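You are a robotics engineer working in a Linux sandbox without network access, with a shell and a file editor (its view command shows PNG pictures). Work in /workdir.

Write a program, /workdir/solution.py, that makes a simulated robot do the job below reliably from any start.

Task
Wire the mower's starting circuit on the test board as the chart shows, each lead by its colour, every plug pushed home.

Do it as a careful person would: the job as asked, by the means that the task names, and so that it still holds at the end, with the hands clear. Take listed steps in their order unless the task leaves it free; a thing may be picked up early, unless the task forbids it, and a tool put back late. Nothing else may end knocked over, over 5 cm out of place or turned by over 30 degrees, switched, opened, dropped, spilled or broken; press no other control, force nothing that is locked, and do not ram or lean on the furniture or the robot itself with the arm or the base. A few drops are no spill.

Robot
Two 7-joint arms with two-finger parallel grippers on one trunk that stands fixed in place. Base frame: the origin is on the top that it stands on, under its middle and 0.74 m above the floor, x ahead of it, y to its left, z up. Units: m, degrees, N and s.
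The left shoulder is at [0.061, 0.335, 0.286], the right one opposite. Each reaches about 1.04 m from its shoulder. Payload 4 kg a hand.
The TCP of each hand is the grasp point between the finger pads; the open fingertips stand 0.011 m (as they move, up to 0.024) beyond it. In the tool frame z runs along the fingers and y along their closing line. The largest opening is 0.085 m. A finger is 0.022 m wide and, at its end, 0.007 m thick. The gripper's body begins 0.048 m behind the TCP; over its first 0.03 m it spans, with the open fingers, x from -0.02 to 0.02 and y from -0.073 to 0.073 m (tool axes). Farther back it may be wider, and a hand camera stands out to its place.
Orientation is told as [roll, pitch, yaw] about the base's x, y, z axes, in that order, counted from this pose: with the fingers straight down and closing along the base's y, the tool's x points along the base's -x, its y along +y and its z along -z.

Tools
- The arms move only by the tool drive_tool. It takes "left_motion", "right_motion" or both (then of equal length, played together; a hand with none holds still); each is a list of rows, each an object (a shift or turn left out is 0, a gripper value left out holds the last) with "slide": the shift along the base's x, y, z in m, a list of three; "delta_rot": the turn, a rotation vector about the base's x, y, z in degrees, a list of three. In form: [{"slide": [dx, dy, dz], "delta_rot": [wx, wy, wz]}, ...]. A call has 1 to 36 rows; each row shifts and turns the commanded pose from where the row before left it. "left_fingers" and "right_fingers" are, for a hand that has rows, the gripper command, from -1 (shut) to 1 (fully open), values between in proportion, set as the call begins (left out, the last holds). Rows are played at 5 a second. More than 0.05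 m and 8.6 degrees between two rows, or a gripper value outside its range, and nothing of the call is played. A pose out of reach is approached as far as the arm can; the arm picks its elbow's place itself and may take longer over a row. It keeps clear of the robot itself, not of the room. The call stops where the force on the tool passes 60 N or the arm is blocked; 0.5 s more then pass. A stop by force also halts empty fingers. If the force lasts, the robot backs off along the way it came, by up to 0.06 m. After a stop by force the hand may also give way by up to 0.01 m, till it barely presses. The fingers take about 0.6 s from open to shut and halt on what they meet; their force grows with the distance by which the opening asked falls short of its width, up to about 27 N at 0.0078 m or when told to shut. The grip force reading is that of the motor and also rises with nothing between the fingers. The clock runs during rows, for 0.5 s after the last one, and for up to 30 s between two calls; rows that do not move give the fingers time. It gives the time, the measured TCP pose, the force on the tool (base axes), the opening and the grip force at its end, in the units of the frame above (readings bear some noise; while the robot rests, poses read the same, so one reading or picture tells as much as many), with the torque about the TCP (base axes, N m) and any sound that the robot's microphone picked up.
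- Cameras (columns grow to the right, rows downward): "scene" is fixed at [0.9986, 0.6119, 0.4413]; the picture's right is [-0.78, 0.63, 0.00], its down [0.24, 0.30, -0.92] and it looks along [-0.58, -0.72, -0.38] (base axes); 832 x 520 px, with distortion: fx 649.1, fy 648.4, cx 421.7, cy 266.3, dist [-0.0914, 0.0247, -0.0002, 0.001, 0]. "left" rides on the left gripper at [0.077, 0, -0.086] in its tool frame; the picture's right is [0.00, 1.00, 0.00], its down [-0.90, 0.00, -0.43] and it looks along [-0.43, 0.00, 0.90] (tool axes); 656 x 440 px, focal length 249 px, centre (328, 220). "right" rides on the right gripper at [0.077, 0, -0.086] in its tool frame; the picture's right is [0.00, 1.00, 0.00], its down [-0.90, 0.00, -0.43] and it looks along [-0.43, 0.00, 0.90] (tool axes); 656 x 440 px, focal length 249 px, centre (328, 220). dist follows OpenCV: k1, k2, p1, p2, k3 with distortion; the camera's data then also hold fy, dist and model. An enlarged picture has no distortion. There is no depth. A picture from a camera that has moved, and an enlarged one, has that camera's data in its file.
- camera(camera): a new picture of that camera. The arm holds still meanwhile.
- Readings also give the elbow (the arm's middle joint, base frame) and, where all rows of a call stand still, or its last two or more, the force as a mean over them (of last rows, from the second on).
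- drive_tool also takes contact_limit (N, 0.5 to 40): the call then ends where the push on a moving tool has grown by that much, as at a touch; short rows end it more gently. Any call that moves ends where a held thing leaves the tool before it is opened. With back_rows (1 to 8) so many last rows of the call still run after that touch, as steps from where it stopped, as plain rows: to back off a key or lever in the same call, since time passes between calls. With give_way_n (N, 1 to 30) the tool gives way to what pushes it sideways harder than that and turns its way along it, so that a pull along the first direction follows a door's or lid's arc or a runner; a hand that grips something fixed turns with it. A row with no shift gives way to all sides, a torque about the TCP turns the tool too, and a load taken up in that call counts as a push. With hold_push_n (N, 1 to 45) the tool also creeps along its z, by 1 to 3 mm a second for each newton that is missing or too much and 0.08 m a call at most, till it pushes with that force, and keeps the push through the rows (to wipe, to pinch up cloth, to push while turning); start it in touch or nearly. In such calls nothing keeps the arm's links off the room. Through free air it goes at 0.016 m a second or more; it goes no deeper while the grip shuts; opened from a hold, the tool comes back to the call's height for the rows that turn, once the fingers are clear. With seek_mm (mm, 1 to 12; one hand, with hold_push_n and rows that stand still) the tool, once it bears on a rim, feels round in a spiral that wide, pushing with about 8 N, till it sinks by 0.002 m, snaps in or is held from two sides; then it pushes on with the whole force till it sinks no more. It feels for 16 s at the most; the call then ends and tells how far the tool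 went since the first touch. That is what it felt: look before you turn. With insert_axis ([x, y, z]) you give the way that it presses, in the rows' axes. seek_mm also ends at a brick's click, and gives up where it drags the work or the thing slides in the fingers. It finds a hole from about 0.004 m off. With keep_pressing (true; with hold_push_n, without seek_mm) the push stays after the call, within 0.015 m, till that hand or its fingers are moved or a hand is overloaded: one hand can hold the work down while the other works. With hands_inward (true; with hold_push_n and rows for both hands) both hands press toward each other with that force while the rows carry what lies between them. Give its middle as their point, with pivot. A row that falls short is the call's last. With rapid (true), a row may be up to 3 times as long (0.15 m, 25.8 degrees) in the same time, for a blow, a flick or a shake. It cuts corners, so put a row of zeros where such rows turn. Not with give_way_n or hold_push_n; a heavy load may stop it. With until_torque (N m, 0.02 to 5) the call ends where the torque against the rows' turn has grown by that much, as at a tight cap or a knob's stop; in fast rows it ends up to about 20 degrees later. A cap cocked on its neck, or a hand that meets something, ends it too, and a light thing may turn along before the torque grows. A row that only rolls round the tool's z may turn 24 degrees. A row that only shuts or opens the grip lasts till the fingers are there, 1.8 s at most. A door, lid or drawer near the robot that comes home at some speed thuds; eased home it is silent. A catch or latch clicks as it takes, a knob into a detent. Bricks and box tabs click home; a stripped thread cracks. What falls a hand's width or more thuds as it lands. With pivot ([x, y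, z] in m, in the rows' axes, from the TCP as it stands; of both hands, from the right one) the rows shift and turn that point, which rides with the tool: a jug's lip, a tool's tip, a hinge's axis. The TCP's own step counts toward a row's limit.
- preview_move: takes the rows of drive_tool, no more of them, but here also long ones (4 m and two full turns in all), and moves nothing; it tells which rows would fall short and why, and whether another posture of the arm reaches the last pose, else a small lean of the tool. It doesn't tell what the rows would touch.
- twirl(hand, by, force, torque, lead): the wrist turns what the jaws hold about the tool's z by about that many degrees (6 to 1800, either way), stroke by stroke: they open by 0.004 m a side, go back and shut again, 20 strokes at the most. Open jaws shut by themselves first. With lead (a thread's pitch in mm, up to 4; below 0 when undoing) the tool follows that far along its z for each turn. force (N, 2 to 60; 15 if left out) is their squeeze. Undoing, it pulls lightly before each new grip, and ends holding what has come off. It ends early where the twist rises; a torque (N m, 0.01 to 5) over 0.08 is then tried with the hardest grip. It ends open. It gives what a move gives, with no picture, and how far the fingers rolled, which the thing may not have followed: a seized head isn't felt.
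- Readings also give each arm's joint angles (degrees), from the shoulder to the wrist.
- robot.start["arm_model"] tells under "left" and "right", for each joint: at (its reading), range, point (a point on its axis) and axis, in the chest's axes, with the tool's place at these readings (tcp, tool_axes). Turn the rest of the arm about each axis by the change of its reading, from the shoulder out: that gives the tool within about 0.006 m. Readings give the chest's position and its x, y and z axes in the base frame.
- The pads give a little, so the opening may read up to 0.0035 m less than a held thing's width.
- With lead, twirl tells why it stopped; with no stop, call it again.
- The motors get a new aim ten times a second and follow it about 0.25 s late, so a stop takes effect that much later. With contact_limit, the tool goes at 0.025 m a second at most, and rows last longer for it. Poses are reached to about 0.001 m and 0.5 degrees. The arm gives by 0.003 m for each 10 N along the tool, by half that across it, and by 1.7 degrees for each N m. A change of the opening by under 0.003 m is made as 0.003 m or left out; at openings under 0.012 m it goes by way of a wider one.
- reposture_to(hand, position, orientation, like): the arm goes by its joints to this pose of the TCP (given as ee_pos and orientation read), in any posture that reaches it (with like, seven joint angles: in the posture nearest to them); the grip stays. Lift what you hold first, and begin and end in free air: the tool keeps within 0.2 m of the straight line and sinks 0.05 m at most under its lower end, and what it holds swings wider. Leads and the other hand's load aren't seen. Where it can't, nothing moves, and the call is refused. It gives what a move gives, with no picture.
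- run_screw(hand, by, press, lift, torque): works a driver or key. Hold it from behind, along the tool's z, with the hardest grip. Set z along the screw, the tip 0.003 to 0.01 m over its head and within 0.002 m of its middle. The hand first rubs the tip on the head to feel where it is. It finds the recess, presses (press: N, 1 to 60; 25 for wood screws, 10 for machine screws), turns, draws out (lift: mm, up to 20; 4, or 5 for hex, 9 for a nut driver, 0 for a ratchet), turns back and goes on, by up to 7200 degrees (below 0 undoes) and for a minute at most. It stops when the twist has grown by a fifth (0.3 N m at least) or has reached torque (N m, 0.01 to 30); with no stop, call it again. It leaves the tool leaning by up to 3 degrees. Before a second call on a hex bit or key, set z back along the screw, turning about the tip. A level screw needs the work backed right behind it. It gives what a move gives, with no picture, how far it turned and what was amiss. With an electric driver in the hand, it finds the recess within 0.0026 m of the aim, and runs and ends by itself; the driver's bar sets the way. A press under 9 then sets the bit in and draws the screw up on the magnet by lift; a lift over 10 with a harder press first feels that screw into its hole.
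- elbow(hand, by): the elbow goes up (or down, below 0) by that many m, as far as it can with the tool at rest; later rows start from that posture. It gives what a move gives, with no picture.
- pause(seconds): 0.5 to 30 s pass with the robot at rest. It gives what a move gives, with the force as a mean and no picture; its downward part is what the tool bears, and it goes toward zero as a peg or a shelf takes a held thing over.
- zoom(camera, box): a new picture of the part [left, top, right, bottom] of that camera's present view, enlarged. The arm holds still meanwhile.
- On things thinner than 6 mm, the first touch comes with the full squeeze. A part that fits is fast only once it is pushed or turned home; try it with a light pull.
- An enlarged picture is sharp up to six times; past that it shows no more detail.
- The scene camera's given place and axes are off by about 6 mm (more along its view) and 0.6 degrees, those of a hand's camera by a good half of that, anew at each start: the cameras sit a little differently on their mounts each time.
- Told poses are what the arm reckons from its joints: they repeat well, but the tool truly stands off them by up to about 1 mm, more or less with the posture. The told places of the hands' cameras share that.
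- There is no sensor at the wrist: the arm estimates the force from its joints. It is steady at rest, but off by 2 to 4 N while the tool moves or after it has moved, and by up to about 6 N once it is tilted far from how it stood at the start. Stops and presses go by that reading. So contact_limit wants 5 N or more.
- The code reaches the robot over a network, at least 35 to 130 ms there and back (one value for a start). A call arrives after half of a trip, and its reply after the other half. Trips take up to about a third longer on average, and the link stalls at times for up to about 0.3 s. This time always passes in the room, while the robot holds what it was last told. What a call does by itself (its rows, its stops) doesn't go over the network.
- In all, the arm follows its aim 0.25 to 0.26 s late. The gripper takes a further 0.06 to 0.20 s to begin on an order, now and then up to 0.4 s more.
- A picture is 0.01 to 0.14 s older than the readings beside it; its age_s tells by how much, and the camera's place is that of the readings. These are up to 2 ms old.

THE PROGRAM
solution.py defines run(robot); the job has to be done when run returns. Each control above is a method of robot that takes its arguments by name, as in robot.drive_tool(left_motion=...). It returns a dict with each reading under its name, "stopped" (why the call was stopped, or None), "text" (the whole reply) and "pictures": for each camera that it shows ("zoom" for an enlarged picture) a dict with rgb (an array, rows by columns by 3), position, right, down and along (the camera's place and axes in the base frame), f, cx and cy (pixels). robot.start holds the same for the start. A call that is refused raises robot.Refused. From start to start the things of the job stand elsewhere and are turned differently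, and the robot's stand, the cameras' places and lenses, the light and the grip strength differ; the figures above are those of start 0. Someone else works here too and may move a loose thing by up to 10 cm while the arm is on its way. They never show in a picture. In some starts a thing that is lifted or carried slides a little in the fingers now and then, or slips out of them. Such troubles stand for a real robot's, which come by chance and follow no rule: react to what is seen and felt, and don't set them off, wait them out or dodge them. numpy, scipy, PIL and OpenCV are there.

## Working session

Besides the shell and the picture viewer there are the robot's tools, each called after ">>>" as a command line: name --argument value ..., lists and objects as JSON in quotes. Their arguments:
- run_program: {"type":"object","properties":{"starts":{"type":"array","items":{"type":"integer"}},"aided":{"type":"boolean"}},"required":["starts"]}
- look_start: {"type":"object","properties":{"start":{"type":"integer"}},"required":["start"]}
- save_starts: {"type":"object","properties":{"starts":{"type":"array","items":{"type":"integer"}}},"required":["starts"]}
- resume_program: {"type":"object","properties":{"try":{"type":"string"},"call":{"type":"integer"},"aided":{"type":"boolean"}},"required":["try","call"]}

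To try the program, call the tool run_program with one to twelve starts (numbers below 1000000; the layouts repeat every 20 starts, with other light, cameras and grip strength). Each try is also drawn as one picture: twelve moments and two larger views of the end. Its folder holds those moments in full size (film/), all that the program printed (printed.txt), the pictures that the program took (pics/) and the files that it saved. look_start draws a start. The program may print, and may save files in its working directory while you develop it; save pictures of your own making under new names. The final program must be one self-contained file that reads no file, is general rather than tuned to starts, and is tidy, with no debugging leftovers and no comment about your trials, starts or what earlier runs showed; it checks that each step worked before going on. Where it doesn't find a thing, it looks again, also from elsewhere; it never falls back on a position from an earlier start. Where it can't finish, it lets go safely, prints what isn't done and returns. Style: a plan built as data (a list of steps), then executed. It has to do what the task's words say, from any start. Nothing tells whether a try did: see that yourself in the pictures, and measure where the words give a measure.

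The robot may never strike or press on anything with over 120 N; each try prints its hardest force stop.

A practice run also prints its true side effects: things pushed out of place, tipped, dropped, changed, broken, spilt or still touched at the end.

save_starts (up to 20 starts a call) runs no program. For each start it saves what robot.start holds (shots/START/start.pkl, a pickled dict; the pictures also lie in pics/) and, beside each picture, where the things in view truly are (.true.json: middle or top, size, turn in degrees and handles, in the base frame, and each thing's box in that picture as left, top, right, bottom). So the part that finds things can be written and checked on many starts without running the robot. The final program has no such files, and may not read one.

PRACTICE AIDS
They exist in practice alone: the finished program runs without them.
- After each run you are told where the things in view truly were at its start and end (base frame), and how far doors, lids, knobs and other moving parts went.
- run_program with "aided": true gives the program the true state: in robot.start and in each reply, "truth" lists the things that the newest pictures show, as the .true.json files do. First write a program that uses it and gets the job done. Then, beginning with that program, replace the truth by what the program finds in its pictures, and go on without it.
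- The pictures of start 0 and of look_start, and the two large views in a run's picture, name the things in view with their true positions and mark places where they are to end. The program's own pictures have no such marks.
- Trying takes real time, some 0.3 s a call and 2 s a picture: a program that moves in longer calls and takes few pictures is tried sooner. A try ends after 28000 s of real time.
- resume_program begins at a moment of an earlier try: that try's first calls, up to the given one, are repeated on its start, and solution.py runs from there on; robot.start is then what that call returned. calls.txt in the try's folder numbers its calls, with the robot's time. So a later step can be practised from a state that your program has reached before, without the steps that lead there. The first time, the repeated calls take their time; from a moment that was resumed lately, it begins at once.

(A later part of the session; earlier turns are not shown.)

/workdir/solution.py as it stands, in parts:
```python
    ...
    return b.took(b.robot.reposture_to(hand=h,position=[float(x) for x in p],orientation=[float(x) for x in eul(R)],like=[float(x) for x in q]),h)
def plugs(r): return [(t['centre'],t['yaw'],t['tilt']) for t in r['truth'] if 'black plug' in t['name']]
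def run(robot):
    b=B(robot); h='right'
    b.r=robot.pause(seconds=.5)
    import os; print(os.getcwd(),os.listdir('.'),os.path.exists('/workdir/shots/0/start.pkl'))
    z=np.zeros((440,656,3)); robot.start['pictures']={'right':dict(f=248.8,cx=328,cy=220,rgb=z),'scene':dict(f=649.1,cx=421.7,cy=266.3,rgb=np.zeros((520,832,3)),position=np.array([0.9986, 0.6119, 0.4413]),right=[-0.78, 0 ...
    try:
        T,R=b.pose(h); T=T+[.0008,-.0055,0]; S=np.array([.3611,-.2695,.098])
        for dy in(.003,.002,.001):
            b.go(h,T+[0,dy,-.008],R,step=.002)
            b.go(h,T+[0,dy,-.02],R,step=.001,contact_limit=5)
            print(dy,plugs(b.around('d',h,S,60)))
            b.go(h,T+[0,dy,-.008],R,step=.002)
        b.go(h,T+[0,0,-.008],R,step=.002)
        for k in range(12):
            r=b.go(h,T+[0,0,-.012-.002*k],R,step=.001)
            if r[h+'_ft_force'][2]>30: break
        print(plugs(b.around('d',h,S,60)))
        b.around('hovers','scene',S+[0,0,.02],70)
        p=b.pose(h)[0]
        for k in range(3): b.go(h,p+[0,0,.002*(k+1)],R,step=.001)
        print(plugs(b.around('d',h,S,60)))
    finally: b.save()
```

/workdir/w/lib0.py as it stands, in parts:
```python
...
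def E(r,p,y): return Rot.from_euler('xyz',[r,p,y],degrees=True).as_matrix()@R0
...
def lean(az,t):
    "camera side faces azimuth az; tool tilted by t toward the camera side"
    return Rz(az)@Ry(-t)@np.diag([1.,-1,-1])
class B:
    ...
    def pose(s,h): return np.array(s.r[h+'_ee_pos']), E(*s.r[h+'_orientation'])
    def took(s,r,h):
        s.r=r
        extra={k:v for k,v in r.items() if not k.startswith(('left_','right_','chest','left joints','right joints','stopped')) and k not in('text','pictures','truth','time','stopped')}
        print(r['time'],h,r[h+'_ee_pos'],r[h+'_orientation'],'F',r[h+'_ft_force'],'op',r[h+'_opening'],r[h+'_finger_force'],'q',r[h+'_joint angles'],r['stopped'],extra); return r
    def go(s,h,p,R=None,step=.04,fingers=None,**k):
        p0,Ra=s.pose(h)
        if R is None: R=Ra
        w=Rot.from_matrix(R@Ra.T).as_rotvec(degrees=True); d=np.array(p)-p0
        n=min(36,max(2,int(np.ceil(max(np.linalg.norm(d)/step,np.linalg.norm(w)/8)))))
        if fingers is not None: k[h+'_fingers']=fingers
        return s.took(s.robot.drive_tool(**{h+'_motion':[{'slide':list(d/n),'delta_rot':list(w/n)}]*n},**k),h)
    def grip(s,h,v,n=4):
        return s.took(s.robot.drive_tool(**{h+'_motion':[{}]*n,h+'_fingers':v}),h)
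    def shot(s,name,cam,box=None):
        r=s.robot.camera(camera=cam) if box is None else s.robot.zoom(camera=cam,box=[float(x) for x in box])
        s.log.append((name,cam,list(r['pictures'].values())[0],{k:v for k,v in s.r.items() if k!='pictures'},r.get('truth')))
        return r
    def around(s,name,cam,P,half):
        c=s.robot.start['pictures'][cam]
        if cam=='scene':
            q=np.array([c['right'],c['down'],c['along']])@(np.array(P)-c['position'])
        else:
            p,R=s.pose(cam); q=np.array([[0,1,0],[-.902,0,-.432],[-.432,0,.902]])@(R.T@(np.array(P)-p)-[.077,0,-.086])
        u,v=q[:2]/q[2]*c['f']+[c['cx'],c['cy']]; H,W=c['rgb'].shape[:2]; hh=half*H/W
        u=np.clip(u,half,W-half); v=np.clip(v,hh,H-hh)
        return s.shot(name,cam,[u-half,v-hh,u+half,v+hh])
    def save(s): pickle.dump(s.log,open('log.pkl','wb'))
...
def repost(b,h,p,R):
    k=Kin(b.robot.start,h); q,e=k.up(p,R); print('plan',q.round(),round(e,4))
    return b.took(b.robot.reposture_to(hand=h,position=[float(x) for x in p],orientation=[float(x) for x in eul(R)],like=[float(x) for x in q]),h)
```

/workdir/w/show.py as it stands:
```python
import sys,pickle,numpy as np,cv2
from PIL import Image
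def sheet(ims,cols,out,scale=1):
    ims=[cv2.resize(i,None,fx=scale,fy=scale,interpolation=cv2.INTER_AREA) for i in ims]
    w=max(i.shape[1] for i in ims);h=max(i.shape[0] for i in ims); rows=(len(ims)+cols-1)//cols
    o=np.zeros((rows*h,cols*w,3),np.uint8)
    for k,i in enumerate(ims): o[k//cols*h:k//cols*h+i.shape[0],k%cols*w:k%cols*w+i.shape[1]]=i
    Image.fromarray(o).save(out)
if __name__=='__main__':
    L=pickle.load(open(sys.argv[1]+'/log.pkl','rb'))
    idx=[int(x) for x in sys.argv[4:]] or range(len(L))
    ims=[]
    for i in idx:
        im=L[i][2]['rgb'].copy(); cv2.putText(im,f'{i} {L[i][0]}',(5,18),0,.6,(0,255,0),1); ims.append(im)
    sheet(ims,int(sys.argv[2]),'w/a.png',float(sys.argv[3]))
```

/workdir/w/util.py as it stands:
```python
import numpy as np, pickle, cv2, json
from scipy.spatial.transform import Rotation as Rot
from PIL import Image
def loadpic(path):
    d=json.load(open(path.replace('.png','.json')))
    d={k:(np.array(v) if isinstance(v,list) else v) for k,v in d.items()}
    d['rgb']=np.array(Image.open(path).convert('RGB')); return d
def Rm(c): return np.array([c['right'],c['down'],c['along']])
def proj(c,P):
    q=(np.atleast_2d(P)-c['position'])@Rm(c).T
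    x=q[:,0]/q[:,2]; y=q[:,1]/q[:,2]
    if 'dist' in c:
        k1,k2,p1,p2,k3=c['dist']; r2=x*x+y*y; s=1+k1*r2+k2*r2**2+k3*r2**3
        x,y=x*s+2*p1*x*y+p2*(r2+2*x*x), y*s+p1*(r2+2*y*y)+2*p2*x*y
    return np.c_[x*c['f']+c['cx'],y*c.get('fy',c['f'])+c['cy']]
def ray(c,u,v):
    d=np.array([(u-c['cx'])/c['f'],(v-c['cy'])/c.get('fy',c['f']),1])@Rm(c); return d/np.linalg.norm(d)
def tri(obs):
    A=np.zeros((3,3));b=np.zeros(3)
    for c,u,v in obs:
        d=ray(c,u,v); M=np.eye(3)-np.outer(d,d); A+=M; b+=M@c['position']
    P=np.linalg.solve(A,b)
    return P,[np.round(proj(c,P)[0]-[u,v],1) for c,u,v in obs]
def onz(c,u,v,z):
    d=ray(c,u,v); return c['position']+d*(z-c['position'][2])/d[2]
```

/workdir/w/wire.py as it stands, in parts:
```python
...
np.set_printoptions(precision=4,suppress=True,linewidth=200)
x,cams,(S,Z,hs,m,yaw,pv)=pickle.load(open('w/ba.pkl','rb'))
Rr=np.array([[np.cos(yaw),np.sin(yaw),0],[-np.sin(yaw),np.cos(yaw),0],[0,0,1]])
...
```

```bash
cd /workdir; cat w/lib0.py > solution.py; cat >> solution.py <<'EOF'
def plugs(r): return [(t['centre'],t['yaw'],t['tilt']) for t in r['truth'] if 'black plug' in t['name']]
def run(robot):
    b=B(robot); h='right'
    b.r=robot.pause(seconds=.5); robot.start=pickle.load(open('/workdir/shots/0/start.pkl','rb'))
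    try:
        T,R=b.pose(h)
        for k in range(3): b.go(h,T+[0,0,.002*(k+1)],R,step=.001)
        print(plugs(b.shot('s','scene')))
        b.grip(h,-.45); b.go(h,T-R[:,2]*.08,R); b.go(h,[.5,-.3,.25],lean(0,10))
        b.shot('after',h)
        repost(b,'left',[.55,.25,.25],lean(0,0)); b.grip('left',-.3)
        c=robot.start['pictures']['scene']['position']; az=np.degrees(np.arctan2(c[1]-.25,c[0]-.55))
        for a in(az,az-90):
            b.go('left',[.55,.25,.3],lean(a,0)); b.around('side','scene',np.array([.55,.25,.39]),260)
        b.go('left',[.38,.25,.25],lean(0,25),fingers=1); b.shot('leads','left')
        # move the free black plug with a vertical grip and turn it by 70 degrees
        c=np.array([.496,-.325,.006]); 
        b.go(h,[.5,-.345,.12],lean(-20,0),fingers=-.35); b.shot('pre',h)
    finally: b.save()
EOF
```

```text
(no output)
```

>>> resume_program --try "runs/007_start0" --call 66 --aided true

```text
start 0: the program ran to its end; ended at 116 s after 19 calls; force stops 0; side effects: none; picture: runs/008_start0/film.png
truly, at the start (base frame, m): red lead middle [0.424, -0.547, 0.001]; red plug middle [0.546, -0.518, 0.006], turned 115.0 degrees; red plug middle [0.526, -0.475, 0.006], turned 115.0 degrees; blue lead middle [0.338, 0.18, 0.003]; blue plug middle [0.432, 0.141, 0.006], turned 84.0 degrees; blue plug middle [0.437, 0.189, 0.006], turned 84.0 degrees; black lead middle [0.418, -0.359, 0.003]; black plug middle [0.535, -0.403, 0.006], turned 81.0 degrees; black plug middle [0.543, -0.355, 0.006], turned 81.0 degrees; yellow lead middle [0.338, 0.284, 0.003]; yellow plug middle [0.458, 0.276, 0.006], turned 98.0 degrees; yellow plug middle [0.452, 0.324, 0.006], turned 98.0 degrees; wiring chart middle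 [0.189, 0.011, 0.133], turned 91.0 degrees
truly, at the end (base frame, m): red lead middle [0.424, -0.547, 0.001]; red plug middle [0.546, -0.518, 0.006], turned 115.0 degrees; red plug middle [0.526, -0.475, 0.006], turned 115.0 degrees; blue lead middle [0.338, 0.18, 0.003]; blue plug middle [0.432, 0.141, 0.006], turned 84.0 degrees; blue plug middle [0.437, 0.189, 0.006], turned 84.0 degrees; black lead middle [0.34, -0.291, 0.061]; black plug middle [0.36, -0.27, 0.117], turned 100.0 degrees; black plug middle [0.496, -0.326, 0.006], turned -134.0 degrees; yellow lead middle [0.338, 0.284, 0.003]; yellow plug middle [0.458, 0.276, 0.006], turned 98.0 degrees; yellow plug middle [0.452, 0.324, 0.006], turned 98.0 degrees; yellow scrap tray middle [0.342, 0.46, 0.014], turned 90.0 degrees; wiring chart middle [0.189, 0.011, 0.133], turned 91.0 degrees; rusty rewind spring middle [0.532, 0.49, 0.006], turned 90.0 degrees; rope reel middle [0.412, 0.61, 0.014], turned 90.0 degrees
93.9 right [0.3816, -0.2698, 0.1233] [0.3, -44.2, 179.5] F [1.4, 7.0, -3.0] op 0.0119 27.7 q [1.0, 49.2, -9.1, 85.4, 0.1, 89.6, -10.2] None {}
95.3 right [0.3816, -0.27, 0.1253] [0.3, -44.4, 179.7] F [2.7, 6.4, -8.2] op 0.0119 26.9 q [1.0, 49.1, -9.1, 85.2, 0.2, 90.1, -10.0] None {}
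96.7 right [0.3817, -0.2703, 0.1314] [0.3, -44.6, 179.6] F [1.3, 2.1, -2.5] op 0.0119 26.6 q [1.0, 48.7, -9.1, 84.8, 0.0, 91.0, -10.1] None {}
[([0.361, -0.27, 0.117], 100.0, 2), ([0.496, -0.326, 0.006], -130.0, 88)]
98.9 right [0.3817, -0.2703, 0.1314] [0.3, -44.6, 179.6] F [0.9, -2.3, 0.9] op 0.0238 0.0 q [0.9, 48.7, -9.1, 84.8, 0.0, 91.1, -10.1] None {}
99.9 right [0.4366, -0.2721, 0.1822] [1.2, -44.4, 178.9] F [1.3, -0.9, 0.0] op 0.0238 0.2 q [1.6, 50.5, -8.4, 69.0, 0.3, 105.0, -10.2] None {}
101.9 right [0.5008, -0.2999, 0.2501] [0.0, 9.7, -179.7] F [0.6, 0.2, 1.3] op 0.0238 0.1 q [-2.9, 15.2, -9.0, 100.9, 4.0, 54.5, -7.4] None {}
plan [ 9. 28.  0. 80.  0. 72. -9.] 0.0
104.3 left [0.5502, 0.2499, 0.2499] [0.0, -0.2, 179.8] F [0.6, -0.6, 2.2] op 0.0851 0.0 q [8.7, 28.2, -0.7, 79.9, 0.4, 72.1, -9.2] None {}
106.3 left [0.5501, 0.25, 0.2499] [0.0, -0.1, 179.8] F [0.6, -0.7, 2.1] op 0.03 0.0 q [8.7, 28.1, -0.8, 79.9, 0.4, 72.1, -9.2] None {}
107.9 left [0.5499, 0.25, 0.2996] [0.2, 0.1, -140.9] F [0.7, -1.3, 1.5] op 0.03 0.2 q [14.0, 26.1, 8.1, 74.0, -3.7, 80.0, -45.2] None {}
111.0 left [0.55, 0.25, 0.2999] [-0.3, 0.1, 128.7] F [0.0, -1.8, 0.2] op 0.03 0.1 q [2.4, 26.8, -11.4, 73.4, 5.4, 80.1, 37.9] None {}
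113.4 left [0.379, 0.2498, 0.2499] [0.2, 25.2, -179.8] F [-0.9, -0.2, 0.0] op 0.0851 0.1 q [0.6, -8.1, -18.9, 130.8, 10.2, 33.4, -27.4] None {}
115.7 right [0.5, -0.3448, 0.1201] [0.2, 0.2, 159.7] F [-0.3, 0.2, 0.9] op 0.0277 0.1 q [-3.7, 30.6, -2.5, 103.5, 2.0, 45.8, -20.2] None {}
```

```bash
cd /workdir; python3 - <<'EOF'
import sys; sys.path.insert(0,'/workdir/w')
from util import *
from show import sheet
exec(open('/workdir/w/lib0.py').read())
def side(c,T,R,ax,s=2500):
    a=np.arange(-.12,.12,1/s); z=np.arange(-.2,.04,1/s); Zz,A=np.meshgrid(z,a,indexing='ij')
    P=T+A.ravel()[:,None]*R[:,ax]+Zz.ravel()[:,None]*R[:,2]; uv=proj(c,P)-.5
    im=cv2.remap(c['rgb'],uv[:,0].reshape(A.shape).astype('f4'),uv[:,1].reshape(A.shape).astype('f4'),cv2.INTER_CUBIC)
    im=(255*(im/255)**.6).astype('u1')
    for v in range(-12,12,2): i=int((v/100+.12)*s); cv2.line(im,(i,0),(i,999),(0,255,255),1); cv2.putText(im,str(v),(i+2,12),0,.45,(0,255,0),1)
    for v in range(-20,4,2): i=int((v/100+.2)*s); cv2.line(im,(0,i),(999,i),(0,255,255),1); cv2.putText(im,str(v),(0,i-2),0,.45,(0,255,0),1)
    return im
L=pickle.load(open('/workdir/runs/008_start0/log.pkl','rb'))
o=[side(L[i][2],np.array(L[i][3]['left_ee_pos']),E(*L[i][3]['left_orientation']),ax) for i,ax in((2,1),(3,0))]
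sheet(o+[L[1][2]['rgb'],L[4][2]['rgb']],2,'w/a.png')
c=L[4][2]
pickle.dump(c,open('w/c.pkl','wb'))
EOF
```

```text
(no output)
```

View /workdir/w/a.png

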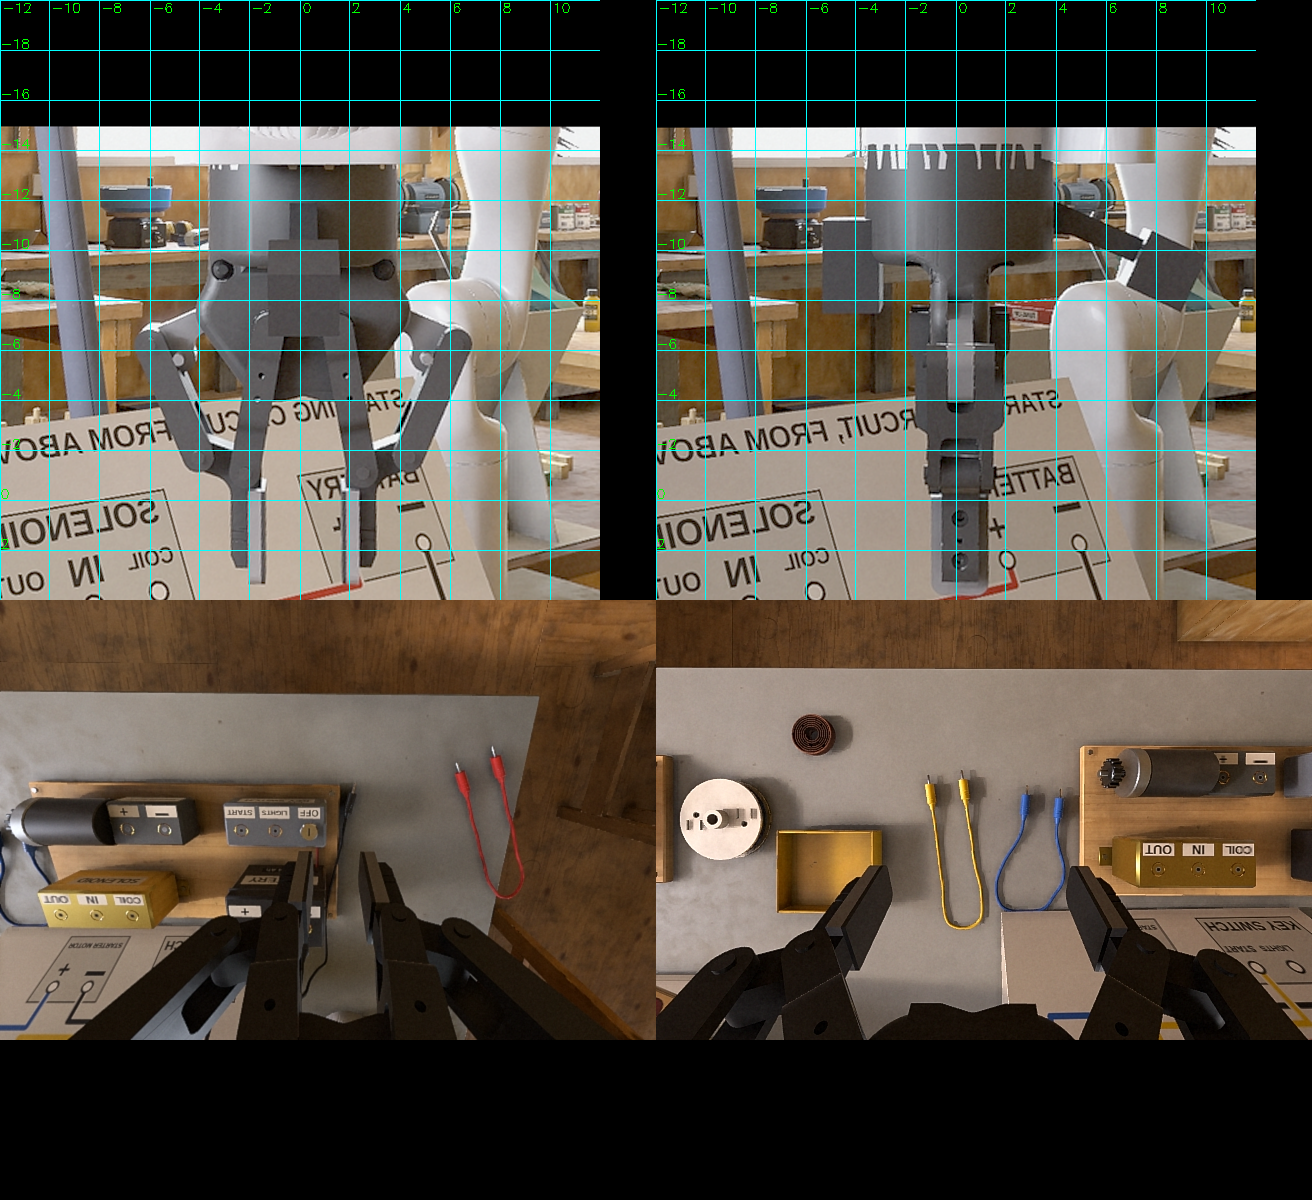

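>>> save_starts --starts '[20,21,22,23,24,25,26,27,28,29,30,31,32,33,34,35,36,37,38,39]'

```text
shots/20: start.pkl, pics/000_scene.true.json, pics/000_right.true.json, pics/000_left.true.json
shots/21: start.pkl, pics/000_scene.true.json, pics/000_right.true.json, pics/000_left.true.json
shots/22: start.pkl, pics/000_scene.true.json, pics/000_right.true.json, pics/000_left.true.json
shots/23: start.pkl, pics/000_scene.true.json, pics/000_right.true.json, pics/000_left.true.json
shots/24: start.pkl, pics/000_scene.true.json, pics/000_right.true.json, pics/000_left.true.json
shots/25: start.pkl, pics/000_scene.true.json, pics/000_right.true.json, pics/000_left.true.json
shots/26: start.pkl, pics/000_scene.true.json, pics/000_right.true.json, pics/000_left.true.json
shots/27: start.pkl, pics/000_scene.true.json, pics/000_right.true.json, pics/000_left.true.json
shots/28: start.pkl, pics/000_scene.true.json, pics/000_right.true.json, pics/000_left.true.json
shots/29: start.pkl, pics/000_scene.true.json, pics/000_right.true.json, pics/000_left.true.json
shots/30: start.pkl, pics/000_scene.true.json, pics/000_right.true.json, pics/000_left.true.json
shots/31: start.pkl, pics/000_scene.true.json, pics/000_right.true.json, pics/000_left.true.json
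shots/32: start.pkl, pics/000_scene.true.json, pics/000_right.true.json, pics/000_left.true.json
shots/33: start.pkl, pics/000_scene.true.json, pics/000_right.true.json, pics/000_left.true.json
shots/34: start.pkl, pics/000_scene.true.json, pics/000_right.true.json, pics/000_left.true.json
shots/35: start.pkl, pics/000_scene.true.json, pics/000_right.true.json, pics/000_left.true.json
shots/36: start.pkl, pics/000_scene.true.json, pics/000_right.true.json, pics/000_left.true.json
shots/37: start.pkl, pics/000_scene.true.json, pics/000_right.true.json, pics/000_left.true.json
shots/38: start.pkl, pics/000_scene.true.json, pics/000_right.true.json, pics/000_left.true.json
shots/39: start.pkl, pics/000_scene.true.json, pics/000_right.true.json, pics/000_left.true.json
```

```bash
cd /workdir; python3 - <<'EOF'
import sys; sys.path.insert(0,'/workdir/w')
from util import *
from show import sheet
x,cams,_=pickle.load(open('w/ba.pkl','rb'))
def rect(c,s=2000,th=62,d=.0965):
    u=np.arange(-.22,.22,1/s); v=np.arange(.31,-.01,-1/s); V,U=np.meshgrid(v,u,indexing='ij')
    a=np.radians(1); ex=np.array([np.cos(a),np.sin(a),0]); ey=np.array([-np.sin(a),np.cos(a),0]); t=np.radians(th)
    P=np.array([.189,.011,0])+d*ex+U.ravel()[:,None]*ey+V.ravel()[:,None]*(-np.cos(t)*ex+[0,0,np.sin(t)]); uv=proj(c,P)-.5
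    return cv2.remap(c['rgb'],uv[:,0].reshape(U.shape).astype('f4'),uv[:,1].reshape(U.shape).astype('f4'),cv2.INTER_CUBIC)
sc=pickle.load(open('runs/008_start0/log.pkl','rb'))[0][2]
a=rect(sc); b=(rect(cams[25])//2+rect(cams[22])//2)
for im in(a,b):
    for v in range(-22,22,2): i=int((v/100+.22)*2000); cv2.line(im,(i,0),(i,999),(0,255,255),1); cv2.putText(im,str(v),(i+2,12),0,.4,(0,255,0),1)
    for v in range(0,31,2): i=int((.31-v/100)*2000); cv2.line(im,(0,i),(999,i),(0,255,255),1); cv2.putText(im,str(v),(0,i-2),0,.4,(0,255,0),1)
sheet([a,b],2,'w/a.png')
# the pole and the arm bases
for s,uv in((18,[(551,108),(570,0)]),(15,[(730,345),(797,0)]),(6,[(473,232),(437,0)]),(17,[(446,182),(412,0)])):
    c=loadpic(f'shots/{s}/pics/000_scene.png'); print(s,onz(c,*uv[0],.015).round(3))
c1=loadpic('shots/15/pics/000_scene.png'); 
EOF
```

```text
18 [-0.01   0.011  0.015]
15 [ 0.026 -0.001  0.015]
6 [ 0.007 -0.004  0.015]
17 [-0.014 -0.007  0.015]
```

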